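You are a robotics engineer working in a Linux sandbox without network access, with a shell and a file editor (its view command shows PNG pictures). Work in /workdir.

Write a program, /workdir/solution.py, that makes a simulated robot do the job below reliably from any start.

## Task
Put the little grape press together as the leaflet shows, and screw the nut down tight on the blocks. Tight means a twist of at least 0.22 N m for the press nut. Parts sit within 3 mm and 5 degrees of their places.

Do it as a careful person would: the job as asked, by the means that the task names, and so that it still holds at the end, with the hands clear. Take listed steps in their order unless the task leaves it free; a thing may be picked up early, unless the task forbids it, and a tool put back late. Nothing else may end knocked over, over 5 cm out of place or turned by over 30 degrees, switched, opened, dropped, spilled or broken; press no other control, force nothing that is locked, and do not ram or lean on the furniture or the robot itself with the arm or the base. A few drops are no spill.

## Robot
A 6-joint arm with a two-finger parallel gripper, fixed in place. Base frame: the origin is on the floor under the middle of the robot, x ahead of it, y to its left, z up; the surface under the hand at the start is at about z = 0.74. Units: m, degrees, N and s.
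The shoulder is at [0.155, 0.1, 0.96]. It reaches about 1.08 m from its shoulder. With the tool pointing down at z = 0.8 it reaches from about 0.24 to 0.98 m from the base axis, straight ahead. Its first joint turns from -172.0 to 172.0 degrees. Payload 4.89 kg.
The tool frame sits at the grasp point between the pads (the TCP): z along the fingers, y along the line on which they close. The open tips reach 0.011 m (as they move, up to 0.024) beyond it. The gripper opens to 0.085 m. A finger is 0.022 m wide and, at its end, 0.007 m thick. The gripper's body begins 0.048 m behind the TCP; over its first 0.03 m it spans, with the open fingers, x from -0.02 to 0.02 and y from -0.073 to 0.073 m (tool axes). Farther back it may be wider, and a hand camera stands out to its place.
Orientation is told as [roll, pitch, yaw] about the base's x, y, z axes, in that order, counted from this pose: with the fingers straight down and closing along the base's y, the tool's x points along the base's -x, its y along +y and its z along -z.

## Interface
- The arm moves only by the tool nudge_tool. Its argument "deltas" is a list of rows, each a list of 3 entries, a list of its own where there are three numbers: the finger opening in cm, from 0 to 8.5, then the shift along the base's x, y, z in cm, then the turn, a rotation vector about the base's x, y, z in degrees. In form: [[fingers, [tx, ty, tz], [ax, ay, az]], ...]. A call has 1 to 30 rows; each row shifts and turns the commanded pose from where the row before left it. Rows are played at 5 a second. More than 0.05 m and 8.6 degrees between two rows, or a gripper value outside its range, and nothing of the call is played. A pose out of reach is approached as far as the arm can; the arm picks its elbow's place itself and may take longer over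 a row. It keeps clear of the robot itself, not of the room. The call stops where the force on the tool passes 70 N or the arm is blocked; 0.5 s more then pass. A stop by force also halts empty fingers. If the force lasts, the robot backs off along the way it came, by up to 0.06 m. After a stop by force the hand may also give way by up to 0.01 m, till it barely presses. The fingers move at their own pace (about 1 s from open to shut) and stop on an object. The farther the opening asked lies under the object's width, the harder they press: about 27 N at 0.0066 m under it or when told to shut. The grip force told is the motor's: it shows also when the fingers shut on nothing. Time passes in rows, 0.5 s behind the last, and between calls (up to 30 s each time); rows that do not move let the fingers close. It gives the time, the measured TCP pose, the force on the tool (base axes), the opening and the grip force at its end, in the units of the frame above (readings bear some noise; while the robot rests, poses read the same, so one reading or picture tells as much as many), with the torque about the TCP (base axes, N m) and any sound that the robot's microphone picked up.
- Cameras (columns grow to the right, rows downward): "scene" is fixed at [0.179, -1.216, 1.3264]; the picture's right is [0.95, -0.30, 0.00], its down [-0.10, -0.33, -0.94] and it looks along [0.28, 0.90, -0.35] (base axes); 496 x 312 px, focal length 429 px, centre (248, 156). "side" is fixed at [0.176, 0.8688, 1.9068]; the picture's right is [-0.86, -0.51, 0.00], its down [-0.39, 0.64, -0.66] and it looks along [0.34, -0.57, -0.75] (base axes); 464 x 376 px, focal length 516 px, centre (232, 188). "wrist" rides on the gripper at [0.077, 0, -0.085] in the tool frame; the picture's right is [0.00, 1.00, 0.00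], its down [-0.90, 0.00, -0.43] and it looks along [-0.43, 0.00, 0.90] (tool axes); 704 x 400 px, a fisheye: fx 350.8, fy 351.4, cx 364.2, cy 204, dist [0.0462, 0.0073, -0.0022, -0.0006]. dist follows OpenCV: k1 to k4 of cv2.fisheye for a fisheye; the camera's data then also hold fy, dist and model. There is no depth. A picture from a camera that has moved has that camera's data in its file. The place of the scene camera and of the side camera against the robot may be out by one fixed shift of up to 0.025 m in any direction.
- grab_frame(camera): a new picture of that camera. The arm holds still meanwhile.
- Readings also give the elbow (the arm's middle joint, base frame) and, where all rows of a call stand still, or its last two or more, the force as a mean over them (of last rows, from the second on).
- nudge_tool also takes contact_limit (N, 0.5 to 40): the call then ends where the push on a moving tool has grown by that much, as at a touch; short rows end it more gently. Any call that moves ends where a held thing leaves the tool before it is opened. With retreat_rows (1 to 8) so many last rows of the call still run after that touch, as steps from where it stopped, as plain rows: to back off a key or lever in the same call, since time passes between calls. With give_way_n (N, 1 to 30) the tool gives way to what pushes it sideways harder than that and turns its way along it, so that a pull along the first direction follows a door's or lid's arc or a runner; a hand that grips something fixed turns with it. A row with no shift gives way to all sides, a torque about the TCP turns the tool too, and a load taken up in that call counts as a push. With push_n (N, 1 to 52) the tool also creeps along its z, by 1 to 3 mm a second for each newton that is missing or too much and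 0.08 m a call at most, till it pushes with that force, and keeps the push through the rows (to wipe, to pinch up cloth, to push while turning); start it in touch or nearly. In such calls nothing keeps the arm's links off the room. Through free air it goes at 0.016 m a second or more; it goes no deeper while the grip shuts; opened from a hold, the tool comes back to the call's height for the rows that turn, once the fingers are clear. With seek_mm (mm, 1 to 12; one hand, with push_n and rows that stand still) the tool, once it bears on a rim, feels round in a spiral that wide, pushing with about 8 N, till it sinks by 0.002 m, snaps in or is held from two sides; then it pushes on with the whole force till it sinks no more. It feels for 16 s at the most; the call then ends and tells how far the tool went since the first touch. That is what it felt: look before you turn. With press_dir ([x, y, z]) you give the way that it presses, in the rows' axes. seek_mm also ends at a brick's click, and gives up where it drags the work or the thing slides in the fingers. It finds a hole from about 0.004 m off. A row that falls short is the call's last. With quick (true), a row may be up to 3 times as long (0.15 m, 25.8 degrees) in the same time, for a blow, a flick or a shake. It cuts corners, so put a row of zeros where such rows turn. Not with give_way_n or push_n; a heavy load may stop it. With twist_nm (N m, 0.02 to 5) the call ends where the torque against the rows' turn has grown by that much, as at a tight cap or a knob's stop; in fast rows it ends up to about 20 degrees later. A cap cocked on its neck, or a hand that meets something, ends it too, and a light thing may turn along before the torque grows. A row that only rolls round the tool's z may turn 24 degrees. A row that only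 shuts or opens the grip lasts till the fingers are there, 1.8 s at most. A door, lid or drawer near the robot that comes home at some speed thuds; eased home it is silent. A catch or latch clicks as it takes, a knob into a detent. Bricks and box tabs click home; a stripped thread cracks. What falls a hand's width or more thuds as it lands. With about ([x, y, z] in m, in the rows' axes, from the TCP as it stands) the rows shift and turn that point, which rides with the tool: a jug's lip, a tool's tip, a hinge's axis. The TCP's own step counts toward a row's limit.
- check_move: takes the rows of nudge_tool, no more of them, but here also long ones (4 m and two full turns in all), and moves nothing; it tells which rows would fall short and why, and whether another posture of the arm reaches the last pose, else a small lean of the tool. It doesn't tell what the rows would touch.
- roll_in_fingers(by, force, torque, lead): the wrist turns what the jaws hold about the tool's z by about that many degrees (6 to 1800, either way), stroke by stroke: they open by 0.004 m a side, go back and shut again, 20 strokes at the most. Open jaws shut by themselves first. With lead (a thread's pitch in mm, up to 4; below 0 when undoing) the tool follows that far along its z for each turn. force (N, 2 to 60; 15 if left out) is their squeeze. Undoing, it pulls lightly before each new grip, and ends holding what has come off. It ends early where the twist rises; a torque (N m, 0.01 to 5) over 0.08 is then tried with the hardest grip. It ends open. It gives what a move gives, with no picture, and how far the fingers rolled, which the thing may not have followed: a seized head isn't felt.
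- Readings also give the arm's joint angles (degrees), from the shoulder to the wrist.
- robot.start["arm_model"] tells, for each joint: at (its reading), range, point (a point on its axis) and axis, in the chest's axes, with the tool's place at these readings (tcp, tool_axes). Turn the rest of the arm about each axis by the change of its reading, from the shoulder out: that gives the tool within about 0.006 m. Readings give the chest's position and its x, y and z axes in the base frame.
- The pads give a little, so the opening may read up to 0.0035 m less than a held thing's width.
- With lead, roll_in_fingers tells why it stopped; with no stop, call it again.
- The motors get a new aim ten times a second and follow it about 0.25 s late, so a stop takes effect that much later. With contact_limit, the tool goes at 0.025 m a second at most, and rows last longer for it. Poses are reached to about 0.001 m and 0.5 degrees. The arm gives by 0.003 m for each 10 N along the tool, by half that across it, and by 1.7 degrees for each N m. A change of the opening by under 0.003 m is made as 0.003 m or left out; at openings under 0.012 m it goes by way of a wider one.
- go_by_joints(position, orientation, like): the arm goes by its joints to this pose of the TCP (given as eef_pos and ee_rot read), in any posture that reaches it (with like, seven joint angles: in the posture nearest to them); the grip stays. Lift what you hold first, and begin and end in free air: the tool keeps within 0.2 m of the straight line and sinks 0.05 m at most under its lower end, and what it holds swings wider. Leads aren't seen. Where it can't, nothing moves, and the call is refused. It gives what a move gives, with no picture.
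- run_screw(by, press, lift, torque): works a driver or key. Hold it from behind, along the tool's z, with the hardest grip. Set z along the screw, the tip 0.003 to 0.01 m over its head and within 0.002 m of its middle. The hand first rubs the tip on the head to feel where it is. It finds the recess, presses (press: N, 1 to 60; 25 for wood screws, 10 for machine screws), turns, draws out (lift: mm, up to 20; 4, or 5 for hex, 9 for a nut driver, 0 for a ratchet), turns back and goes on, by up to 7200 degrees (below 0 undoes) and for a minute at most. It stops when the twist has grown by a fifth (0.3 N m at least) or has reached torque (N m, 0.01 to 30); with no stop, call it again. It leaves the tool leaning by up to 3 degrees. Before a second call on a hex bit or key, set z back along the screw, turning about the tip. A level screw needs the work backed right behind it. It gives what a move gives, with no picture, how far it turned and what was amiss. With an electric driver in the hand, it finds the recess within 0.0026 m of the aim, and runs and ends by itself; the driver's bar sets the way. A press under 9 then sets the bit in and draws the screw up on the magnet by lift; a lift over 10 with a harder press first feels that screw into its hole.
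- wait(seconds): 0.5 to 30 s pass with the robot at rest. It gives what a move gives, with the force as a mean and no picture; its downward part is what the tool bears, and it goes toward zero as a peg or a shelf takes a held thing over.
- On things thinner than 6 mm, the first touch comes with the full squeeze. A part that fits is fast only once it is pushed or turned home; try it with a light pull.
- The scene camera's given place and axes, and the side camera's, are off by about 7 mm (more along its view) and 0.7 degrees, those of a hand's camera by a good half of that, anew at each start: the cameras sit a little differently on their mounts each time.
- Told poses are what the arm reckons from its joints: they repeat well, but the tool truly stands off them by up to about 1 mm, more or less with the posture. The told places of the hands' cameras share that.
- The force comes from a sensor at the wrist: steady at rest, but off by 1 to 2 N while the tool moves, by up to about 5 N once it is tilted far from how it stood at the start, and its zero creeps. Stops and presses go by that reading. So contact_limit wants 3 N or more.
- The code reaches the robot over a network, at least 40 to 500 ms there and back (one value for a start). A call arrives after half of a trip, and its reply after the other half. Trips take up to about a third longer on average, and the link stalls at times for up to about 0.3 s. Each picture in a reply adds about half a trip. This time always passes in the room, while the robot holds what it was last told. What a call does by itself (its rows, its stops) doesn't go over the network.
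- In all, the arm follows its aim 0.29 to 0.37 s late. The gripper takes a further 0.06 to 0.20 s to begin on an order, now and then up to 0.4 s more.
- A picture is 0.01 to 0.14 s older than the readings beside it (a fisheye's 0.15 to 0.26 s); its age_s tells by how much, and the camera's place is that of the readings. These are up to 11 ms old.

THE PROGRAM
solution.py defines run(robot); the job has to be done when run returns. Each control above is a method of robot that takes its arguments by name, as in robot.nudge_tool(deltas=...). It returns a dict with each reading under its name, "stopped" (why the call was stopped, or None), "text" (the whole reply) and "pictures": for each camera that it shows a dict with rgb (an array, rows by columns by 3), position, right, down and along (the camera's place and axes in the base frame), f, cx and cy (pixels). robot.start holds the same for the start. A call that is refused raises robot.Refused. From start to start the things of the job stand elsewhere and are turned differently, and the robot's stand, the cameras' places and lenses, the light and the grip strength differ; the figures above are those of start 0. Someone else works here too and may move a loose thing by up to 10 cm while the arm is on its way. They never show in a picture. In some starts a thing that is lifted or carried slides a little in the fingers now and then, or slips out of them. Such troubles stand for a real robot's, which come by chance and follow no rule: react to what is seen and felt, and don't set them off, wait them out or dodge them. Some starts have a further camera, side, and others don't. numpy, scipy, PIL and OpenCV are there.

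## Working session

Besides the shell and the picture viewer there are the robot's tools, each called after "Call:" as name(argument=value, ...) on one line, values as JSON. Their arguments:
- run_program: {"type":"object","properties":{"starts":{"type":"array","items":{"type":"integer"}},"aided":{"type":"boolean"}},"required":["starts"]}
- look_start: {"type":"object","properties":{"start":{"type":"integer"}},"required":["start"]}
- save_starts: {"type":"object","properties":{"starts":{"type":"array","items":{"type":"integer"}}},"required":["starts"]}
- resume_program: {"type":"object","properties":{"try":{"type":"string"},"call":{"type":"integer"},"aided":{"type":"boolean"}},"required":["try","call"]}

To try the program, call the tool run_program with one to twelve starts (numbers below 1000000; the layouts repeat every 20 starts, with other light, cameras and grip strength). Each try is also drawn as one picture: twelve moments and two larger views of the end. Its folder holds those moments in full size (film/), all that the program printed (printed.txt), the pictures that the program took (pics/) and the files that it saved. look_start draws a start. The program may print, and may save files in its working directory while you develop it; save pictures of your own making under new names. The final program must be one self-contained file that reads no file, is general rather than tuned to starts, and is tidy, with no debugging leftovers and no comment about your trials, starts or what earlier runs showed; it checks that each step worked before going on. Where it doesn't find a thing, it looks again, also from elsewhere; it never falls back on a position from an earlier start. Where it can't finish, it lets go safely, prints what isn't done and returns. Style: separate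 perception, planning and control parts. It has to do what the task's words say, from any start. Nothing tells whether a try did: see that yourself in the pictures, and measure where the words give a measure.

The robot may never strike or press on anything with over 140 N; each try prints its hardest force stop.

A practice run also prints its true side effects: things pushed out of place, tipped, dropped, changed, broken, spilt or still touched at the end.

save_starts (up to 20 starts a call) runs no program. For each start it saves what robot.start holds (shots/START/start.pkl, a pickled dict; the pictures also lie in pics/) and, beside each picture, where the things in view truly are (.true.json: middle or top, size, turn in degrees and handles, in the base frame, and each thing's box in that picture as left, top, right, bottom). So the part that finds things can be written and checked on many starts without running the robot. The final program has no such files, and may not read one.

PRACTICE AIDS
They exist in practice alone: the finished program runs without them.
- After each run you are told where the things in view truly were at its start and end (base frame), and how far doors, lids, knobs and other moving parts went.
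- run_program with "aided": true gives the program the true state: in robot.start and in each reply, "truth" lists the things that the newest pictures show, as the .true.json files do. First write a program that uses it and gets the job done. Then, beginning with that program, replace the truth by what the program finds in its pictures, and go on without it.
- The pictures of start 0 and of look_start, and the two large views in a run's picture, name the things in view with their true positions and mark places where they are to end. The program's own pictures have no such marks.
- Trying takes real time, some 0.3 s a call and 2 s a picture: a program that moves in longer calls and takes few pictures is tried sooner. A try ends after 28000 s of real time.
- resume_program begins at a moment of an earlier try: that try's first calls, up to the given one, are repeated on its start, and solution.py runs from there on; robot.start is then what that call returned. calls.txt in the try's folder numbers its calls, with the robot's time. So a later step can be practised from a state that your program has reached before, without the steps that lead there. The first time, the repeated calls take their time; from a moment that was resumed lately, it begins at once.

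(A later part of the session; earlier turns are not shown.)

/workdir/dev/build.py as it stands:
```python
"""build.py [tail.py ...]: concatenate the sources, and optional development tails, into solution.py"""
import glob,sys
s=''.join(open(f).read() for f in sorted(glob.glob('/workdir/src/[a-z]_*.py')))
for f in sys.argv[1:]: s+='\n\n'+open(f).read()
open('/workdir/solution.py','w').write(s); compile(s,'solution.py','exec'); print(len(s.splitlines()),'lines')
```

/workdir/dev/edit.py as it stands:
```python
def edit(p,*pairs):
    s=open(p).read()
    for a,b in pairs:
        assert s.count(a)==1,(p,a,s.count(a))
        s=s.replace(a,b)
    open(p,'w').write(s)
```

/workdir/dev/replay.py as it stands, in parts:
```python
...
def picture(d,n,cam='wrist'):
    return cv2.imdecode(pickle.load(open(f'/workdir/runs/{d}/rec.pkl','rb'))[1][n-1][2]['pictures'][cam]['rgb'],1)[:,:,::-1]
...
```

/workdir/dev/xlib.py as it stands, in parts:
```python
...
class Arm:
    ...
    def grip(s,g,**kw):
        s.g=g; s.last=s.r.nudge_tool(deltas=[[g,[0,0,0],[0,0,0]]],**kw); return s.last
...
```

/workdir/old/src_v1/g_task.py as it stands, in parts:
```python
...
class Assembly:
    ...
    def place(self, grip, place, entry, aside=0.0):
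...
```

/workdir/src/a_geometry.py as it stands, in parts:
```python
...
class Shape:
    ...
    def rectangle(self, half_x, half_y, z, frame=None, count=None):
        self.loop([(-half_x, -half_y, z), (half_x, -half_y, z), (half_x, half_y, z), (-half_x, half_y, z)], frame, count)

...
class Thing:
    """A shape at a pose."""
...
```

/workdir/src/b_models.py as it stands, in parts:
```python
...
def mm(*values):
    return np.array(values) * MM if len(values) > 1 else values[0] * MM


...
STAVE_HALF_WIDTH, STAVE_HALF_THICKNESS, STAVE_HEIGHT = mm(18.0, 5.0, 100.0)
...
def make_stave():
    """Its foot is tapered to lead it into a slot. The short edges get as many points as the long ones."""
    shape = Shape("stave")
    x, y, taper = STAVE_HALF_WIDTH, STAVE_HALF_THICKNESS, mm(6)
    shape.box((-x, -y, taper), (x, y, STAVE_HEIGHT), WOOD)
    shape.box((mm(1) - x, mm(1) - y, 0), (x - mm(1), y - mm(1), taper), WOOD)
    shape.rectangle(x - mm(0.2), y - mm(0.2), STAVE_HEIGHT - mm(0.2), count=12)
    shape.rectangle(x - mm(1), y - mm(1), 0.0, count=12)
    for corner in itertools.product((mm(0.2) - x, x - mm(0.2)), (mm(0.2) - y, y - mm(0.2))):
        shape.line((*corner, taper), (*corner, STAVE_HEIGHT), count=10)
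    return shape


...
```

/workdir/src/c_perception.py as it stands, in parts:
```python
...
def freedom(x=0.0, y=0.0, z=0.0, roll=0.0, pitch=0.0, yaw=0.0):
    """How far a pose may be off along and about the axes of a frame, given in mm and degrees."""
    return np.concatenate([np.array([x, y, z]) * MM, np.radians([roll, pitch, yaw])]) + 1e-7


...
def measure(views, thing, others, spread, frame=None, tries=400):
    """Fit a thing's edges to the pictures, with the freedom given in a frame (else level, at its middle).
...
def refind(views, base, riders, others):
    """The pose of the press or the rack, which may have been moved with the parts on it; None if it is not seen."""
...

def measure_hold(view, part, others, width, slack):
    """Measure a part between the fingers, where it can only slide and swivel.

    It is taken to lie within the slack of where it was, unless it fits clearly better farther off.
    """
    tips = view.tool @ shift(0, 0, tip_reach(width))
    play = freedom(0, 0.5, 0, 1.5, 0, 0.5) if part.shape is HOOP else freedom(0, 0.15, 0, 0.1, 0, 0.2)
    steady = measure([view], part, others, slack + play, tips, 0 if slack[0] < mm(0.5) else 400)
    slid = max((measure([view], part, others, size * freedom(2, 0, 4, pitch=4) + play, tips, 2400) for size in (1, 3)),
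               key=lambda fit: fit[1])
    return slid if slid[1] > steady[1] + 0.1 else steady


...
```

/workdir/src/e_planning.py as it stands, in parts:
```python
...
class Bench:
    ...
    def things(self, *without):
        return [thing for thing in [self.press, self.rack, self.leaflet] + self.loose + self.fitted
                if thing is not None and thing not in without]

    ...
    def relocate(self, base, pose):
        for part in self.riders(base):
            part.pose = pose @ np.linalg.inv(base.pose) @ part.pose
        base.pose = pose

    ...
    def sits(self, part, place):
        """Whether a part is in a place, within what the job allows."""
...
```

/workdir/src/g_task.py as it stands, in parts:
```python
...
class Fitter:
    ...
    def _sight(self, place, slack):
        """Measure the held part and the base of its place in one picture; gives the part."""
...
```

```bash
cd /workdir && cat src/f_arm.py dev/t_log.py dev/resume.py dev/state.py dev/edit.py
```

```text
# ======================================================================================
# Control
# ======================================================================================

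class Trouble(Exception):
    """A step did not work; the spot tells where to look for what has become of things."""

    def __init__(self, message, spot=None):
        super().__init__(message)
        self.spot = spot


class NoWay(Trouble):
    """The arm has no clear way to a pose."""


class Arm:
    """Moves the tool. It keeps track of the pose that was last commanded, and of what is held, in the tool's frame."""

    def __init__(self, robot, planner):
        self.robot, self.reading = robot, robot.start
        self.planner, self.kinematics = planner, planner.kinematics
        self.optics = Optics()
        self.aim, self.asked_opening = self.tool, WIDEST
        self.held = self.grip = None

    @property
    def tool(self):
        return tool_pose(self.reading)

    @property
    def opening(self):
        return self.reading["gripper_width"]

    @property
    def carried(self):
        return Thing(self.held.shape, self.tool @ self.held.pose)

    def _check_hold(self):
        left = "left the tool" in (self.reading["stopped"] or "")
        if self.held and (left or self.opening < self.grip.width - mm(5)):
            part, self.held = self.carried, None
            raise Trouble(f"the {part.shape.name} slipped out of the fingers", part.middle)

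    def _nudge(self, poses, **options):
        rows = [[100 * float(self.asked_opening), (100 * (pose - before)[:3, 3]).tolist(),
                 np.degrees(untwist(pose @ inverse(before))[3:]).tolist()]
                for before, pose in itertools.pairwise([self.aim] + poses)]
        self.reading = self.robot.nudge_tool(deltas=rows, **options)
        distance, angle = gap(poses[-1], self.tool)
        arrived = not self.reading["stopped"] and distance < mm(3) and angle < 2.0
        self.aim = blend(poses[-1], self.tool, 0.25) if arrived and "push_n" not in options else self.tool
        self._check_hold()
        return arrived

    def _follow(self, poses, **options):
        """Play the poses as rows, and come to rest; tells whether the tool came to the last one."""
        poses = poses + poses[-1:]
        return all(self._nudge(poses[first:first + 30], **options) for first in range(0, len(poses), 30))

    @staticmethod
    def _rows(chain, pace):
        """Rows along a chain of poses that begin and end softly, at most a pace or 8 degrees apart."""
        steps = [max(distance / pace, angle / 8.0, 1e-6) for distance, angle in map(gap, chain, chain[1:])]
        marks = np.cumsum([0.0] + steps)
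        even = np.linspace(0, 1, 1 + int(np.ceil(1.4 * marks[-1])))[1:]
        eased = np.interp((even - 0.35 * np.sin(2 * np.pi * even) / (2 * np.pi)) * marks[-1], marks, range(len(chain)))
        return [blend(chain[k], chain[k + 1], along - k) for along in eased for k in [min(int(along), len(steps) - 1)]]

    def _line(self, start, goal, pace):
        return self._rows(self.kinematics.between(start, goal, np.linspace(0, 1, 9)), pace)

    def feel(self, *goals, pace=mm(5), **options):
        """Go straight from pose to pose under one of the robot's guards; tells whether the tool got there."""
        legs = itertools.pairwise((self.aim, *goals))
        return self._follow([pose for start, goal in legs for pose in self._line(start, goal, pace)], **options)

    def seek(self):
        """Feel round for the way in, pressing down lightly."""
        self._follow([self.aim] * 2, push_n=10, seek_mm=3, press_dir=[0, 0, -1])

    def _pass(self, poses):
        if not self._follow(poses):
            raise Trouble("the arm did not get where it was sent", self.tool[:3, 3])

    def move(self, goal, pace=mm(12)):
        self._pass(self._line(self.aim, goal, pace))

    def travel(self, goal, opening=0.0, floor=LOW):
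        """Go to a pose over or round everything, changing to an opening on the way (0 keeps the grip)."""
        way = self.planner.route(self.aim, goal, max(self.opening, opening), self.held, floor)
        if way is None:
            raise NoWay("there is no clear way for the arm")
        self.asked_opening, pace = opening, mm(30 if self.held else 45)
        self._pass(self._line(self.aim, way[0], pace) + self._rows(way, pace) + self._line(way[-1], goal, mm(25)))

    def rise(self, least=0.0):
        """Go straight up till the hand is clear of things, however wide it opens next."""
        heights = [self.planner.headroom(self.aim, opening, self.held) for opening in (self.opening, mm(45), WIDEST)]
        self.feel(raised(self.aim, max(least, *heights)), pace=mm(14))

    def set_fingers(self, opening):
        self.asked_opening = opening
        self._nudge([self.aim])

    def look(self):
        return View(self.robot.grab_frame(camera="wrist")["pictures"]["wrist"], self.optics, self.opening)
import pickle, time, traceback
def err(pose):
    v=untwist(pose); return '['+' '.join('%.1f'%x for x in v[:3]*1e3)+' | '+' '.join('%.1f'%x for x in np.degrees(v[3:]))+']'
_LOG=[]; _CALLS=[]; _SNAP=[]; _A=[None]; _RESUME=None
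SHAPES={s.name:s for s in (BLOCK,BOARD,STAVE,RACK,HOOP,FULL_RACK,NUT,PRESS,LEAFLET)}
def note(*a):
    f=lambda x: '%.3g'%x if isinstance(x,(float,np.floating)) else str(np.round(x,4 if np.abs(x).max(initial=0)<.02 else 3).tolist()) if isinstance(x,np.ndarray) else str(x)[:90]
    _LOG.append('%3d '%len(_CALLS)+' '.join(map(f,a)))
def _pack(x):
    if isinstance(x,Thing): return ('T',x.shape.name,x.pose.tolist())
    if isinstance(x,Shape): return ('S',x.name)
    if isinstance(x,list): return [_pack(y) for y in x]
    if isinstance(x,np.ndarray): return ('A',x.tolist())
    return x
def _unpack(x):
    if isinstance(x,list): return [_unpack(y) for y in x]
    if isinstance(x,tuple) and x[0]=='T': return Thing(SHAPES[x[1]],x[2])
    if isinstance(x,tuple) and x[0]=='S': return SHAPES[x[1]]
    if isinstance(x,tuple) and x[0]=='A': return np.array(x[1])
    return x
_ALLGRIPS=[g for d in (GRIPS,MORE_GRIPS) for v in d.values() for g in v]
def snapshot(A):
    return dict(bench={k:_pack(v) for k,v in vars(A.bench).items()},offset=A.arm.optics.offset.tolist(),grey=A.arm.optics.grey.tolist(),asked=float(A.arm.asked_opening),
                held=_pack(A.arm.held),grip=A.arm.grip and _ALLGRIPS.index(A.arm.grip))
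def restore(A,s):
    for k,v in s['bench'].items(): setattr(A.bench,k,_unpack(v))
    A.bench.ground=A.bench.ground.astype(np.float32)
    A.arm.optics.offset=np.array(s['offset']); A.arm.optics.grey=np.array(s['grey'],np.float32); A.arm.asked_opening=s['asked']
    A.arm.held=_unpack(s['held']); A.arm.grip=None if s['grip'] is None else _ALLGRIPS[s['grip']]
class Recorder:
    def __init__(s,r): s._r=r; s.start=r.start; s.Refused=r.Refused
    def __getattr__(s,name):
        def call(**kw):
            _SNAP.append(snapshot(_A[0]))
            rep=getattr(s._r,name)(**kw); keep=dict(rep)
            keep['pictures']={k:dict(p,rgb=cv2.imencode('.png',np.asarray(p['rgb']))[1]) for k,p in (rep.get('pictures') or {}).items()}
            _CALLS.append((name,kw,keep))
            if rep.get('stopped') and not {'contact_limit','twist_nm','seek_mm'}&set(kw) or 'heard' in rep.get('text',''): note('!!',name,(rep.get('stopped') or '')[:60],[l for l in rep['text'].splitlines() if 'heard' in l])
            return rep
        return call
_init=Assembly.__init__
def _new_init(self,robot):
    if _RESUME: robot.start=dict(_RESUME['start'],**{k:v for k,v in robot.start.items() if k!='arm_model'})
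    _init(self,robot); _A[0]=self
    if _RESUME: self.arm.kinematics.__init__(_RESUME['start']); restore(self,_RESUME)
Assembly.__init__=_new_init
_run=run
def run(robot):
    t=time.process_time(); rec=Recorder(robot)
    try: _run(rec)
    except Exception: _LOG.append(traceback.format_exc()); print(_LOG[-1][-600:])
    finally:
        note('cpu',time.process_time()-t); _SNAP.append(snapshot(_A[0]))
        open('log.txt','w').write('\n'.join(_LOG)+'\n'); pickle.dump((rec.start,_CALLS),open('rec.pkl','wb')); pickle.dump((_SNAP,_RESUME),open('snap.pkl','wb'))
"""resume.py RUN CALL: writes tmp/t_resume.py with the program's state after that call of a recorded try"""
import sys,pickle,numpy as np
def plain(x):
    if isinstance(x,dict): return {k:plain(v) for k,v in x.items()}
    if isinstance(x,(list,)): return [plain(v) for v in x]
    if isinstance(x,tuple): return tuple(plain(v) for v in x)
    return x.tolist() if isinstance(x,(np.ndarray,np.generic)) else x
def write(snap,start):
    snap=dict(snap,start={k:start[k] for k in ('arm_model','chest position','chest axes','eef_pos','ee_rot')})
    open('/workdir/tmp/t_resume.py','w').write('_RESUME='+repr(plain(snap))+'\n')
if __name__=='__main__':
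    d,n=sys.argv[1],int(sys.argv[2]); snaps,res=pickle.load(open(f'/workdir/runs/{d}/snap.pkl','rb'))
    write(snaps[n],res['start'] if res else pickle.load(open(f'/workdir/runs/{d}/rec.pkl','rb'))[0])
"""Recorded tries: the program's state before a call, and that call's picture"""
exec(open('/workdir/dev/load.py').read())
import types
SHAPES={s.name:s for s in (BLOCK,BOARD,STAVE,RACK,HOOP,FULL_RACK,NUT,PRESS,LEAFLET)}
ALLGRIPS=[g for d in (GRIPS,MORE_GRIPS) for v in d.values() for g in v]
def unpack(x):
    if isinstance(x,list): return [unpack(y) for y in x]
    if isinstance(x,tuple) and x[0]=='T': return Thing(SHAPES[x[1]],x[2])
    if isinstance(x,tuple) and x[0]=='A': return np.array(x[1])
    return x
@functools.lru_cache(maxsize=3)
def record(d):
    return pickle.load(open(f'/workdir/runs/{d}/rec.pkl','rb'))+pickle.load(open(f'/workdir/runs/{d}/snap.pkl','rb'))
def state(d,n,after=False):
    """n as in log.txt: the number of calls made"""
    start,calls,snaps,res=record(d); s=snaps[n if after else n-1]; b=Bench()
    for k,v in s['bench'].items(): setattr(b,k,unpack(v))
    b.ground=b.ground.astype(np.float32); o=Optics(); o.offset=np.array(s['offset']); o.grey=np.array(s['grey'],np.float32)
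    S=types.SimpleNamespace(bench=b,optics=o,held=unpack(s['held']),grip=None if s['grip'] is None else ALLGRIPS[s['grip']],view=None,reply=calls[n-1][2])
    S.planner=Planner(Kinematics(res['start'] if res else start),b); S.view=view_at(d,n,o)
    return S
def view_at(d,n,o):
    start,calls,_,_=record(d)
    if calls[n-1][0]!='grab_frame': return None
    w=next((c[2]['gripper_width'] for c in calls[:n][::-1] if 'gripper_width' in c[2]),start['gripper_width']); p=calls[n-1][2]['pictures']['wrist']
    return View(dict(p,rgb=cv2.imdecode(p['rgb'],1)),o,w)
def looks(d,lo=1,hi=10**9): return [n+1 for n,c in enumerate(record(d)[1]) if c[0]=='grab_frame' and lo<=n+1<=hi]
def save(ims,cols=2,scale=1.0): cv2.imwrite('/workdir/tmp/v.png',mont(ims,cols,scale,cv2.INTER_AREA))
def label(im,t): im=im.copy(); cv2.putText(im,str(t),(5,20),0,.7,(255,0,0),2); return im
def edit(p,*pairs):
    s=open(p).read()
    for a,b in pairs:
        assert s.count(a)==1,(p,a,s.count(a))
        s=s.replace(a,b)
    open(p,'w').write(s)
```

```bash
cd /workdir && cat src/g_task.py
```

```text
class Lookout:
    """Takes the camera round, and keeps what is known of the bench up to date."""

    NEAR = 0.18  # how far from a spot things are sought when looking round it

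    def __init__(self, arm, bench):
        self.arm, self.bench, self.kinematics = arm, bench, arm.kinematics

    def _views(self, poses, floor, most=None):
        views = []
        for pose in poses:
            if len(views) != most and self.arm.planner.posture(pose) is not None:
                with contextlib.suppress(NoWay):
                    self.arm.travel(pose, WIDEST, floor)
                    views.append(self.arm.look())
        return views

    def _sweep(self, wider=0):
        """Views from high above, over the table on both sides of the press."""
        middle = self.kinematics.polar(self.bench.press.middle)[1]
        stops = [(0.48, middle + side) for side in range(-48 - wider, 41 + wider, 22)]
        stops += [(0.72, middle + side) for side in range(38 + wider, -51 - wider, -17)]
        return self._views((upright(*self.kinematics.around(radius, azimuth, self.bench.level + 0.41), azimuth)
                            @ turn("y", 10) @ DOWN for radius, azimuth in stops), ALOFT)

    def _circle(self, spot, floor):
        """Close views of a spot, from as many sides as the arm reaches."""
        azimuth = self.kinematics.polar(spot)[1]
        sides = ((0, 0), (0, 45), (-80, 25), (80, 25), (150, 25), (45, 45), (0, 25), (-45, 45))
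        poses = (looking_at(spot, 0.32, azimuth + heading, slant) for heading, slant in sides)
        return self._views((pose for pose in poses if self.bench.clearance(apply(pose, hand_skin(WIDEST, True))) > 0.025),
                           floor, 5)

    def _find_press(self):
        """Look where the fixed cameras show something red; failing that, all round."""
        base, level, pictures = self.kinematics.base, TABLE_GUESS + 0.05, self.arm.robot.start["pictures"]
        spots = [reddest_spot(View(pictures[name], Optics()), base, level) for name in pictures if name != "wrist"]
        for spot in spots + [self.kinematics.around(0.65, azimuth, level) for azimuth in (0, 45, 90, -45, -90)]:
            for distance in (0.48, 0.52):
                if spot is not None:
                    spot, azimuth = np.array([*spot[:2], TABLE_GUESS]), self.kinematics.polar(spot)[1]
                    for view in self._views((looking_at(spot, distance, azimuth, slant) for slant in (10, 20, 32)), ALOFT, 1):
                        learn_grey([view], spot)
                        if press := find_press(view, spot):
                            return press
                        spot = reddest_spot(view, base, level)
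        raise Trouble("the press is not to be seen")

    def _list_parts(self, views):
        """Add the missing things that the views show standing as they were laid out."""
        bench = self.bench

        def seek(wanted):
            known = bench.things()
            matches = [match for shape in dict.fromkeys(wanted) for match in find_outlines(
                views, Thing(shape, shift(0, 0, bench.level)), bench.press.middle, 0.72, 2 * len(wanted) + 3, known)]
            return pick_distinct(matches, wanted, known)

        for rack in seek([FULL_RACK]) if bench.rack is None else ():
            rack = measure(best_views(views, rack.middle, 0.1, 3), rack, [], freedom(4, 4, 0.5, yaw=4))[0]
            bench.rack = Thing(RACK, rack.pose)
            bench.loose += [Thing(STAVE, rack.pose @ place) for place in RACK_PLACES]
        for shapes in ((HOOP,), (NUT,), (BLOCK, BOARD)):
            bench.loose += seek([shape for shape in bench.missing() if shape in shapes])

    def survey(self):
        """Find the press, learn how the camera sits on the hand, and find everything else."""
        bench = self.bench
        bench.press = self._find_press()
        centre = bench.press.pose[:3, 3]
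        views = self._sweep()
        learn_grey(views, centre)
        bench.leaflet = find_leaflet(views, centre, self.kinematics.polar(centre)[1])
        close = self._circle(centre + (0, 0, PRESS_RING), HIGH)
        press, support = calibrate(close, views, bench.press) if len(close) > 2 else (None, 0.0)
        note("calibrated", len(close), support, press.pose[:3, 3], yaw_of(press.pose), untwist(self.arm.optics.offset))
        if support < 0.65:
            bench.press, self.arm.optics.offset = None, np.eye(4)
            raise Trouble("the press could not be measured")
        bench.press = press
        self._list_parts(views + close)
        bench.mark_ground()
        note("surveyed", bench.leaflet is not None, [shape.name for shape in bench.missing()])
        if bench.missing():
            self.search()

    def _guesses(self, shape, spot):
        """The places near a spot into which a part of that shape may have fallen."""
        bench = self.bench
        guesses = [bench.goal(place) for place in bench.next_places() if place.shape is shape]
        if shape is STAVE and bench.rack:
            guesses += [Thing(STAVE, bench.rack.pose @ row @ shift(mm(x))) for row in RACK_PLACES[3:6] for x in range(-78, 79, 13)]
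        return [guess for guess in guesses if np.linalg.norm((guess.middle - spot)[:2]) < self.NEAR
                and not any(overlap(guess, part) for part in bench.loose)]

    def _locate_missing(self, views, spot):
        for shape in dict.fromkeys(self.bench.missing()):
            while shape in self.bench.missing():
                part, sure = locate(views, shape, self.bench.things(), spot, self.NEAR, self._guesses(shape, spot))
                note("    locate", shape.name, sure, part and err(part.pose))
                if sure < 0.45:
                    break
                self.bench.adopt(part)

    def look_round(self, spot):
        """Look at a spot from several sides, find what is missing there, and check on what should be there."""
        bench, spot = self.bench, np.array([*spot[:2], self.bench.level])
        tall = any(base and base.distance([spot + (0, 0, mm(30))])[0] < mm(40) for base in (bench.press, bench.rack))
        views = self._circle(spot + (0, 0, PRESS_RING if tall else mm(20)), HIGH)
        if len(views) < 2:
            return
        near = [thing for thing in bench.things(bench.leaflet) if np.linalg.norm((thing.middle - spot)[:2]) < self.NEAR]
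        for base in (thing for thing in near if thing in (bench.press, bench.rack)):
            riders = bench.riders(base)
            if (pose := refind(views, base, riders, bench.things(base, *riders))) is not None:
                bench.relocate(base, pose)
        self._locate_missing(views, spot)
        doubted = False
        for part in (thing for thing in near if thing.shape in PARTS):
            others = bench.things(part)
            if best_views(views, part.middle, 0.03, 1) and not self.arm.planner.covered(part, others, mm(10, 25)):
                seen, sure = recognise(views, part, others, 2.0)
                note("    check", part.shape.name, sure, err(inverse(part.pose) @ seen.pose))
                if sure > 0.5:
                    part.pose = seen.pose
                    bench.adopt(part)
                elif sure < 0.35:
                    bench.forget(part)
                    doubted = True
        if doubted:
            self._locate_missing(views, spot)

    def search(self):
        """Look over the whole table for the missing parts, and closely wherever one might be."""
        bench = self.bench
        views = self._sweep(wider=20)
        self._list_parts(views)
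        matches = [match for shape in dict.fromkeys(bench.missing()) for lie in LIES[shape] for match in find_outlines(
            views, Thing(shape, raised(resting(shape, lie), bench.level)), bench.press.middle, 0.72, 3, bench.things())]
        spots = [thing.middle for thing, score in sorted(matches, key=lambda match: -match[1])
                 if score > 0.4 and bench.inland(thing.middle) > -0.2][:4]
        visited = []
        for spot in spots + [base.middle for base in (bench.press, bench.rack) if base]:
            if bench.missing() and all(np.linalg.norm((spot - other)[:2]) > 0.08 for other in visited):
                self.look_round(spot)
                visited.append(spot)


class Fitter:
    """Picks parts up and puts them in their places."""

    def __init__(self, arm, bench):
        self.arm, self.bench, self.planner = arm, bench, arm.planner

    def _confirm(self, part, slack):
        seen, sure = recognise([self.arm.look()], part, self.bench.things(part), slack)
        note("  confirm", part.shape.name, sure, err(inverse(part.pose) @ seen.pose))
        if sure < 0.45:
            self.bench.forget(part)
            raise Trouble(f"the {part.shape.name} is not where it was", part.middle)
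        part.pose = seen.pose

    def pick(self, part, same, grip, askew):
        """Take a part up; gives False if it turns out to stand so that another grip has to be chosen."""
        arm, name, reach = self.arm, part.shape.name, grip.askew(askew)
        part.pose = part.pose @ same
        arm.travel(raised(part.pose @ reach, HOVER), grip.approach)
        self._confirm(part, 3.0)
        tool = part.pose @ reach
        if self.planner.pick_cost(part, tool, grip) == np.inf:
            return False
        arm.feel(raised(tool, HOVER - mm(10)), tool, contact_limit=8)
        if gap(tool, arm.tool)[0] > mm(3):
            raise Trouble(f"the fingers met something on their way to the {name}", part.middle)
        self._confirm(part, 1.5)
        tips = shift(0, 0, tip_reach(grip.width))
        offset = untwist(inverse(arm.tool @ tips) @ part.pose @ reach @ tips)
        if np.abs(offset[:3]).max() > mm(4.5):
            raise Trouble(f"the {name} is not between the fingers", part.middle)
        arm.set_fingers(0.0)
        note("  shut", arm.opening, arm.reading["grasp_force"], err(twist(offset)))
        if not -mm(4) < arm.opening - grip.width < mm(2.5):
            arm.set_fingers(grip.approach)
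            raise Trouble(f"the fingers did not close on the {name} as they should", part.middle)
        self.bench.forget(part)
        arm.grip = grip
        arm.held = Thing(part.shape, tips @ twist(offset * (1, 0, 1, 0, 1, 0)) @ inverse(grip.tool @ tips))
        if not arm.feel(raised(arm.aim, mm(25)), contact_limit=15):
            self.let_go()
            raise Trouble(f"the {name} is caught", part.middle)
        return True

    def _sight(self, place, slack):
        """Measure the held part and the base of its place in one picture; gives the part."""
        arm, bench, view = self.arm, self.bench, self.arm.look()
        part, support = measure_hold(view, Thing(place.shape, view.tool @ arm.held.pose), bench.things(), arm.grip.width, slack)
        note("  hold", support, err(inverse(view.tool @ shift(0, 0, tip_reach(arm.grip.width))) @ part.pose @ arm.grip.tool @ shift(0, 0, tip_reach(arm.grip.width))))
        if support < 0.3:
            arm.set_fingers(0.0)
            raise Trouble(f"the {place.shape.name} cannot be made out between the fingers", part.middle)
        arm.held = Thing(place.shape, inverse(view.tool) @ part.pose)
        if base := bench.base_of(place):
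            seen, support = measure([view], base, bench.things(base) + [part], freedom(1, 1, 0.7, yaw=0.7))
            note("    base", support, err(inverse(base.pose) @ seen.pose), "off", err(inverse(seen.pose @ place.pose) @ part.pose))
            if support < 0.45:
                raise Trouble(f"the {base.shape.name} is not where it was", base.middle)
            bench.relocate(base, seen.pose)
        return part

    def put(self, place):
        """Line the held part up by sight, lower it till it bears, and let go once it is seen to sit."""
        arm, bench, name = self.arm, self.bench, place.shape.name
        steady, fresh = freedom(0.3, 0, 0.3, pitch=0.2), freedom(1.0, 0, 1.2, pitch=0.8)

        def tool_at(height, aside=0.0):
            return raised(bench.goal(place).pose @ shift(0, aside), height) @ inverse(arm.held.pose)

        above, close = place.entry + mm(25), place.entry + mm(5)
        arm.travel(tool_at(above, place.aside))
        self._sight(place, fresh)
        if self.planner.place_cost(tool_at(0.0), arm.grip, least=-mm(1), leeway=4.0) == np.inf:
            raise Trouble(f"the {name} has slid in the fingers and needs a new grip", arm.carried.middle)
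        arm.feel(tool_at(above, place.aside), tool_at(close), contact_limit=8)
        for _ in range(3):
            self._sight(place, steady)
            arm.feel(tool_at(close - mm(1)), tool_at(-place.play - mm(3)), pace=mm(2.5), contact_limit=5)
            note("  touch", err(inverse(bench.goal(place).pose) @ arm.carried.pose), arm.reading["wrist_force"])
            if place.base and arm.carried.middle[2] > bench.goal(place).middle[2] + place.play:
                arm.seek()
                note("  seek", err(inverse(bench.goal(place).pose) @ arm.carried.pose), arm.reading["stopped"])
            if bench.sits(self._sight(place, steady), place):
                return self._leave(bench.goal(place))
            arm.feel(raised(arm.aim, tool_at(close)[2, 3] - arm.aim[2, 3]), tool_at(close), contact_limit=15)
        raise Trouble(f"the {name} does not go into its place", arm.carried.middle)

    def let_go(self):
        self.arm.held = None
        self.arm.set_fingers(self.arm.grip.release)

    def _leave(self, part):
        """Let go of a part that sits, and see from above that it stays."""
        self.let_go()
        self.bench.adopt(part)
        self.arm.rise(mm(40))
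        seen, sure = recognise([self.arm.look()], part, self.bench.things(part), 1.5)
        note("  left", sure, err(inverse(part.pose) @ seen.pose))
        if sure < 0.45 or np.linalg.norm(seen.middle - part.middle) > (mm(7) if part.shape is NUT else mm(3)):
            raise Trouble(f"the {part.shape.name} may not have stayed in its place", part.middle)

    def set_aside(self):
        """Put the held part down somewhere safe; if no place will do, lower it where it is till it bears."""
        arm = self.arm
        arm.rise()
        try:
            if place := self.planner.set_down(arm.held, arm.grip):
                self.put(place)
        finally:
            if arm.held:
                arm.feel(raised(arm.aim, self.bench.level - arm.carried.middle[2]), contact_limit=5)
                self.let_go()


class NutDriver:
    """Screws the nut down in strokes of half a turn, clockwise from above, and tightens it by feel."""

    PITCH = mm(1.75)
    TIGHT, SNUG = 0.48, 0.12  # N m; tight is twice what the job asks, to allow for the sensor and for settling
    SPAN = mm(40)             # the opening at which the fingers straddle the hub and push the handle
    LAG = 50.0                # how far the handle then trails the fingers
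    MOST_STROKES = 26

    def __init__(self, arm, bench):
        self.arm, self.bench = arm, bench

    def _tool(self, nut, heading, tips, opening):
        return upright(*self.bench.press.pose[:2, 3], nut.pose[2, 3] + tips + tip_reach(opening), heading) @ DOWN

    def _start(self, nut, lead):
        """The heading, that far ahead of the handle, from which the wrist has room for a stroke."""
        middle = self.arm.kinematics.polar(nut.middle)[1] + 30
        return middle + wrap(yaw_of(nut.pose) - lead - middle, 180)

    def _measure(self, nut):
        """Hover over the nut and see how it stands; gives how far it still is above the blocks."""
        arm, bench = self.arm, self.bench
        arm.move(self._tool(nut, self._start(nut, 20), NUT_HEIGHT + mm(10), self.SPAN))
        view = arm.look()
        press, support = measure([view], bench.press, bench.things(bench.press), freedom(0.7, 0.7, 0.1))
        if support > 0.5:
            bench.relocate(bench.press, press.pose)
        seen, sure = measure_nut(view, nut, bench.press, bench.things(nut))
        note("  nut", support, sure, err(inverse(nut.pose) @ seen.pose), (seen.pose[2, 3] - bench.level) * 1e3)
        if sure < 0.5:
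            raise Trouble("the nut is not on the spindle as it should be", nut.middle)
        nut.pose = seen.pose
        return nut.pose[2, 3] - bench.level - STACK_TOP

    def _lower(self, nut, lead, tips, opening):
        tool = self._tool(nut, self._start(nut, lead), tips, opening)
        self.arm.feel(raised(tool, NUT_HEIGHT + mm(5) - tips), tool, contact_limit=8)
        if gap(tool, self.arm.tool)[0] > mm(3):
            raise Trouble("the fingers met something on their way to the nut", nut.middle)

    def _heading(self):
        return lean_and_heading(self.arm.tool)[1]

    def _turned(self, degrees):
        return about(self.arm.aim[:3, 3], turn("z", -degrees)) @ self.arm.aim

    def _left(self, nut):
        """How far the stroke can still go."""
        return wrap(self._heading() - self.arm.kinematics.polar(nut.middle)[1]) + 115

    def _account(self, nut, yaw, degrees):
        nut.pose = upright(*nut.pose[:2, 3], nut.pose[2, 3] - self.PITCH * max(degrees, 0) / 360, yaw)

    def _start_thread(self, nut):
        """A stroke with the hub gripped and pressed down lightly, so that the thread takes."""
        arm = self.arm
        self._lower(nut, 0, mm(13), 2 * NUT_HUB)
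        arm.set_fingers(0.0)
        before = self._left(nut)
        arm.feel(self._turned(min(before, 160)), push_n=4)
        note("  thread", arm.opening, arm.reading["wrist_force"], arm.reading["torque"], arm.reading["stopped"])
        self._account(nut, self._heading(), before - self._left(nut))
        arm.set_fingers(self.SPAN)

    def _drive(self, nut, snug):
        """A stroke with the open fingers pushing the handle; gives the twist that is felt at its end."""
        arm = self.arm
        self._lower(nut, 20, mm(15), self.SPAN)
        before, rest = self._left(nut), arm.reading["torque"][2]
        if not snug:
            arm.feel(self._turned(before), twist_nm=self.SNUG)
        twists = [0.0, abs(arm.reading["torque"][2] - rest)]
        while self._left(nut) > 4 and min(twists[-2:]) < self.TIGHT and twists[-1] < 2 * self.TIGHT:
            arm.feel(self._turned(3.0 if twists[-1] > self.SNUG / 2 else 8.0))
            twists.append(abs(arm.reading["torque"][2] - rest))
        note("  drive", before, self._left(nut), np.array(twists), arm.reading["wrist_force"], arm.reading["stopped"])
        self._account(nut, self._heading() + self.LAG, before - self._left(nut) - self.LAG + 20)
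        arm.move(self._turned(-25))
        return twists[-1]

    def screw_down(self):
        arm, nut = self.arm, next(part for part in self.bench.fitted if part.shape is NUT)
        arm.travel(self._tool(nut, self._start(nut, 20), NUT_HEIGHT + mm(20), self.SPAN), self.SPAN)
        felt = 0.0
        for stroke in range(self.MOST_STROKES):
            height = self._measure(nut)
            if felt >= self.TIGHT:
                if height > mm(2.5):
                    raise Trouble("the nut binds before it reaches the blocks", nut.middle)
                return
            if height > mm(8.5) or (height > mm(6) and not stroke):
                self._start_thread(nut)
            else:
                felt = self._drive(nut, felt > self.SNUG)
            arm.move(raised(arm.aim, mm(32)))
        raise Trouble("the nut does not go down", nut.middle)


class Assembly:
    """Works through the leaflet, always from what is known of the bench, and looks again after any trouble."""

    PATIENCE = 14  # rounds in a row without a further part being fitted

    def __init__(self, robot):
        self.bench = Bench()
        self.planner = Planner(Kinematics(robot.start), self.bench)
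        self.arm = Arm(robot, self.planner)
        self.lookout, self.fitter = Lookout(self.arm, self.bench), Fitter(self.arm, self.bench)
        self.driver = NutDriver(self.arm, self.bench)
        self.tight = False

    def _fit_next(self, places):
        shape = places[0].shape
        transfer = self.planner.next_transfer(places)
        if transfer is None:
            spots = [part.middle for part in self.bench.loose if part.shape is shape]
            raise Trouble(f"no {shape.name} can be taken to its place", spots[0] if spots else None)
        note("plan", shape.name, transfer.place.base and transfer.place.base.name, transfer.askew, err(transfer.grip.tips), err(transfer.place.pose))
        self.planner.setbacks[transfer.grip] += 1
        if self.fitter.pick(transfer.part, transfer.same, transfer.grip, transfer.askew):
            self.fitter.put(transfer.place)
            self.planner.setbacks.clear()
            if shape is STAVE and self.bench.next_places()[0].shape is HOOP:
                self.lookout.look_round(self.bench.press.middle)

    def _advance(self):
        if self.bench.press is None:
            self.lookout.survey()
        elif places := self.bench.next_places():
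            self._fit_next(places)
        else:
            self.driver.screw_down()
            self.tight = True
            self.lookout.look_round(self.bench.press.middle)

    def _recover(self, trouble):
        if self.arm.held:
            self.fitter.set_aside()
        self.arm.rise(mm(40))
        if self.bench.press is not None:
            if trouble.spot is not None:
                self.lookout.look_round(trouble.spot)
            if self.bench.missing():
                self.lookout.search()

    @property
    def done(self):
        return self.tight and not self.bench.next_places()

    def work(self):
        trouble, most, rounds = None, 0, 0
        while not self.done and rounds < self.PATIENCE:
            try:
                if trouble:
                    self._recover(trouble)
                trouble = None
                self._advance()
            except Trouble as latest:
                print(f"Trouble: {latest}.")
                note("TROUBLE", latest, latest.spot)
                trouble = latest
            rounds = 0 if len(self.bench.fitted) > most else rounds + 1
            most = max(most, len(self.bench.fitted))

    def finish(self):
        """Leave nothing in the hand, take it clear, and tell how the job stands."""
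        with contextlib.suppress(Trouble):
            if self.arm.held:
                self.fitter.set_aside()
        self.arm.rise(mm(40))
        left = collections.Counter(PARTS) - collections.Counter(part.shape for part in self.bench.fitted)
        undone = [f"{count} x {shape.name} not fitted" for shape, count in left.items()]
        undone += [] if self.tight else ["the nut is not screwed tight"]
        print("Not done: " + "; ".join(undone) + "." if undone else "The press is together and its nut is tight.")


def run(robot):
    assembly = Assembly(robot)
    try:
        assembly.work()
    except robot.Refused as refusal:
        print(f"The robot refused a call: {refusal}")
    finally:
        assembly.finish()
```

```bash
cd /workdir && cat > tmp/e1.py <<'EOF'
import sys; sys.path.insert(0,'/workdir/dev')
from edit import edit
edit('/workdir/src/b_models.py',
('''    """Its foot is tapered to lead it into a slot. The short edges get as many points as the long ones."""''',
 '''    """Its edges are bevelled and its foot is tapered. The short edges get as many points as the long ones."""'''),
('''    shape.rectangle(x - mm(0.2), y - mm(0.2), STAVE_HEIGHT - mm(0.2), count=12)
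    shape.rectangle(x - mm(1), y - mm(1), 0.0, count=12)
    for corner in itertools.product((mm(0.2) - x, x - mm(0.2)), (mm(0.2) - y, y - mm(0.2))):
''','''    shape.rectangle(x - mm(0.9), y - mm(0.1), STAVE_HEIGHT - mm(0.05), count=12)
    shape.rectangle(x - mm(0.6), y - mm(1), 0.0, count=12)
    for corner in itertools.product((mm(0.8) - x, x - mm(0.8)), (mm(0.1) - y, y - mm(0.1))):
'''))
EOF
python3 tmp/e1.py; cat dev/o_hold.py; cat dev/load.py; ls runs/017_start3
```

```text
"""steady and wide in-hand fits on recorded pictures, always from the prior of the pick"""
exec(open('/workdir/dev/state.py').read())
def survey(d,hi=10**9):
    prior=None
    for n in looks(d,1,hi):
        S=state(d,n)
        if not S.held: prior=None; continue
        prior=prior or S.held; v=S.view; tips=v.tool@shift(0,0,tip_reach(S.grip.width)); part=Thing(prior.shape,v.tool@prior.pose); O=S.bench.things()
        play=freedom(0,.15,0,.1,0,.2); e=lambda f:'%.2f '%f[1]+err(inverse(tips)@f[0].pose@inverse(part.pose)@tips)
        print(n,part.shape.name,'z%d'%((part.pose[2,3]-S.bench.level)*1e3),e(measure([v],part,O,freedom(1,0,1.2,pitch=.8)+play,tips)),'  ',*[e(measure([v],part,O,k*freedom(2,0,4,pitch=4)+play,tips,2400)) for k in (1,3)])
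if __name__=='__main__': survey(sys.argv[1],*map(int,sys.argv[2:]))
import glob,sys,pickle,json,time
sys.path.insert(0,'/workdir/dev')
from mont import mont
for _f in sorted(glob.glob('/workdir/src/[a-y]_*.py')): exec(compile(open(_f).read(),_f,'exec'))
def gathered(i):
    f=glob.glob(f'/workdir/runs/00[79]_start{i}/gather.pkl')[0]; out,tr=pickle.load(open(f,'rb')); o=Optics(); V={}
    for p in out:
        p['rgb']=cv2.imdecode(p['rgb'],1); V.setdefault(p['tag'],[]).append(View(p,o,p['opening']))
    T={}
    for t in tr:
        pose=upright(*t['centre'][:2],.74,t['yaw'])
        if t['name']=='grape press': T.setdefault(PRESS,[]).append(pose@shift(0,.013))
        if t['name']=='half board': T.setdefault(BOARD,[]).append(pose@shift(0,-.031))
        if t['name']=='notched block': T.setdefault(BLOCK,[]).append(pose)
        if t['name']=='oak stave': T.setdefault(STAVE,[]).append(pose@shift(0,0,.008))
    if i==17: V['press']=V['press'][1:]
    return V,T,o
GATH=(0,1,4,5,6,10,12,17,18)
def overlay(v,things,others=(),sc=1,col=(0,255,0),im=None):
    if im is None: im=cv2.resize(v.rgb[:,:,::-1],None,fx=sc,fy=sc,interpolation=cv2.INTER_CUBIC)
    for th in things:
        P=apply(th.pose,th.shape.edges(apply(inverse(th.pose),v.eye))[0]); d=np.linalg.norm(P-v.eye,axis=1)
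        ok=cast(list(things)+list(others),v.eye,(P-v.eye)/d[:,None],-.0007)[0]>d
        for p in v.project(P[ok]):
            x,y=np.round((p+.5)*sc-.5).astype(int)
            if 0<=x<im.shape[1] and 0<=y<im.shape[0]:
                im[y,x]=col
                if sc>=2: im[y:y+2,x:x+2]=col
    return im
def err(pose):
    v=untwist(pose); return '['+' '.join('%.1f'%x for x in v[:3]*1e3)+' | '+' '.join('%.1f'%x for x in np.degrees(v[3:]))+']'
def note(*a): pass
calls.txt
film
film.png
log.txt
pics
printed.txt
rec.pkl
snap.pkl
solution.py
```

```bash
cd /workdir && cat > tmp/e1.py <<'EOF'
import sys; sys.path.insert(0,'/workdir/dev')
from edit import edit
edit('/workdir/src/c_perception.py',
('''def measure_hold(view, part, others, width, slack):
    """Measure a part between the fingers, where it can only slide and swivel.

    It is taken to lie within the slack of where it was, unless it fits clearly better farther off.
    """''','''def measure_hold(view, part, others, width, slack, margin):
    """Measure a part between the fingers, where it can only slide and swivel.

    It is taken to lie within about so many mm of where it was, unless it fits better by a margin farther off.
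    """'''),
('''    steady = measure([view], part, others, slack + play, tips, 0 if slack[0] < mm(0.5) else 400)
''','''    steady = measure([view], part, others, slack * freedom(1, 0, 1.2, pitch=0.8) + play, tips, 400 * (slack > 0.5))
'''),
('''steady[1] + 0.1 else''','''steady[1] + margin else'''))
edit('/workdir/src/g_task.py',
('''    def _sight(self, place, slack):
        """Measure the held part and the base of its place in one picture; gives the part."""''','''    def _sight(self, place, slack, margin):
        """Measure the held part and the base of its place in one picture."""'''),
('''        part, support = measure_hold(view, Thing(place.shape, view.tool @ arm.held.pose), bench.things(), arm.grip.width, slack)
''','''        part = Thing(place.shape, view.tool @ arm.held.pose)
        part, support = measure_hold(view, part, bench.things(), arm.grip.width, slack, margin)
'''),
('''            bench.relocate(base, seen.pose)
        return part
''','''            bench.relocate(base, seen.pose)
'''),
('''"""Line the held part up by sight, lower it till it bears, and let go once it is seen to sit."""''','''"""Line the held part up by sight, lower it till it bears, and let go once it sits."""'''),
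('''        steady, fresh = freedom(0.3, 0, 0.3, pitch=0.2), freedom(1.0, 0, 1.2, pitch=0.8)
''',''),
('''        self._sight(place, fresh)
''','''        self._sight(place, slack=1.0, margin=0.12)
'''),
('''        for _ in range(3):
            self._sight(place, steady)
''','''        for slack, margin in ((0.3, 0.15), (1.0, 0.05), (1.5, 0.0)):
            self._sight(place, slack, margin)
'''),
('''bench.sits(self._sight(place, steady), place)''','''bench.sits(arm.carried, place)'''),
('''            if (pose := refind(views, base, riders, bench.things(base, *riders))) is not None:
                bench.relocate(base, pose)
''','''            if (pose := refind(views, base, riders, bench.things(base, *riders))) is not None:
                bench.relocate(base, pose)
            elif base is bench.press:
                near = [thing for thing in near if thing not in riders]
'''),
('''        for base in (thing for thing in near if thing in (bench.press, bench.rack)):''','''        for base in [thing for thing in near if thing in (bench.press, bench.rack)]:'''),
)
EOF
python3 tmp/e1.py; python3 dev/build.py dev/t_log.py
```

```text
2164 lines
```

Call:
run_program(starts=[3], aided=true)

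```text
start 3: the program ran to its end; ended at 1073 s after 431 calls; force stops 0; side effects: none; picture: runs/018_start3/film.png
truly, at the start (base frame, m): grape press middle [0.729, 0.006, 0.827], turned 4.0 degrees; half board middle [0.526, -0.214, 0.758], turned -173.0 degrees; half board middle [0.5, -0.43, 0.758], turned -35.0 degrees; notched block middle [0.457, -0.023, 0.759], turned 106.0 degrees; notched block middle [0.485, -0.319, 0.759], turned 18.0 degrees; notched block middle [0.817, -0.26, 0.759], turned -125.0 degrees; notched block middle [0.625, -0.396, 0.759], turned -74.0 degrees; oak stave middle [0.462, 0.286, 0.798], turned -93.0 degrees; oak stave middle [0.46, 0.234, 0.798], turned -93.0 degrees; oak stave middle [0.457, 0.182, 0.798], turned -93.0 degrees; oak stave middle [0.507, 0.284, 0.798], turned -93.0 degrees; oak stave middle [0.505, 0.232, 0.798], turned -93.0 degrees; oak stave middle [0.502, 0.18, 0.798], turned -93.0 degrees; oak stave middle [0.552, 0.281, 0.798], turned -93.0 degrees; oak stave middle [0.549, 0.229, 0.798], turned -93.0 degrees; oak stave middle [0.547, 0.177, 0.798], turned -93.0 degrees
truly, at the end (base frame, m): grape press middle [0.729, 0.006, 0.827], turned 4.0 degrees; half board middle [0.729, -0.012, 0.803], turned -176.0 degrees; half board middle [0.725, 0.051, 0.803], turned 5.0 degrees; notched block middle [0.699, 0.017, 0.834], turned 95.0 degrees; notched block middle [0.724, 0.047, 0.866], turned 5.0 degrees; notched block middle [0.755, 0.022, 0.834], turned -85.0 degrees; notched block middle [0.728, -0.008, 0.866], turned 5.0 degrees; oak stave middle [0.71, -0.043, 0.835], turned 163.0 degrees; oak stave middle [0.663, 0.027, 0.835], turned -96.0 degrees;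 oak stave middle [0.767, 0.072, 0.835], turned -37.0 degrees; oak stave middle [0.792, 0.034, 0.835], turned -76.0 degrees; oak stave middle [0.547, 0.244, 0.798], turned -93.0 degrees; oak stave middle [0.786, -0.009, 0.835], turned -116.0 degrees; oak stave middle [0.549, 0.286, 0.798], turned -92.0 degrees; oak stave middle [0.684, 0.067, 0.835], turned -137.0 degrees; oak stave middle [0.674, -0.016, 0.835], turned 124.0 degrees
Trouble: the stave does not go into its place.
Trouble: the stave does not go into its place.
Trouble: no stave can be taken to its place.
Trouble: no stave can be taken to its place.
Trouble: no stave can be taken to its place.
Trouble: no stave can be taken to its place.
Trouble: no stave can be taken to its place.
Trouble: no stave can be taken to its place.
Trouble: no stave can be taken to its place.
Trouble: no stave can be taken to its place.
Trouble: no stave can be taken to its place.
Trouble: no stave can be taken to its place.
Trouble: no stave can be taken to its place.
Trouble: no stave can be taken to its place.
Trouble: no stave can be taken to its place.
Trouble: no stave can be taken to its place.
Not done: 2 x stave not fitted; 1 x hoop not fitted; 1 x nut not fitted; the nut is not screwed tight.
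```

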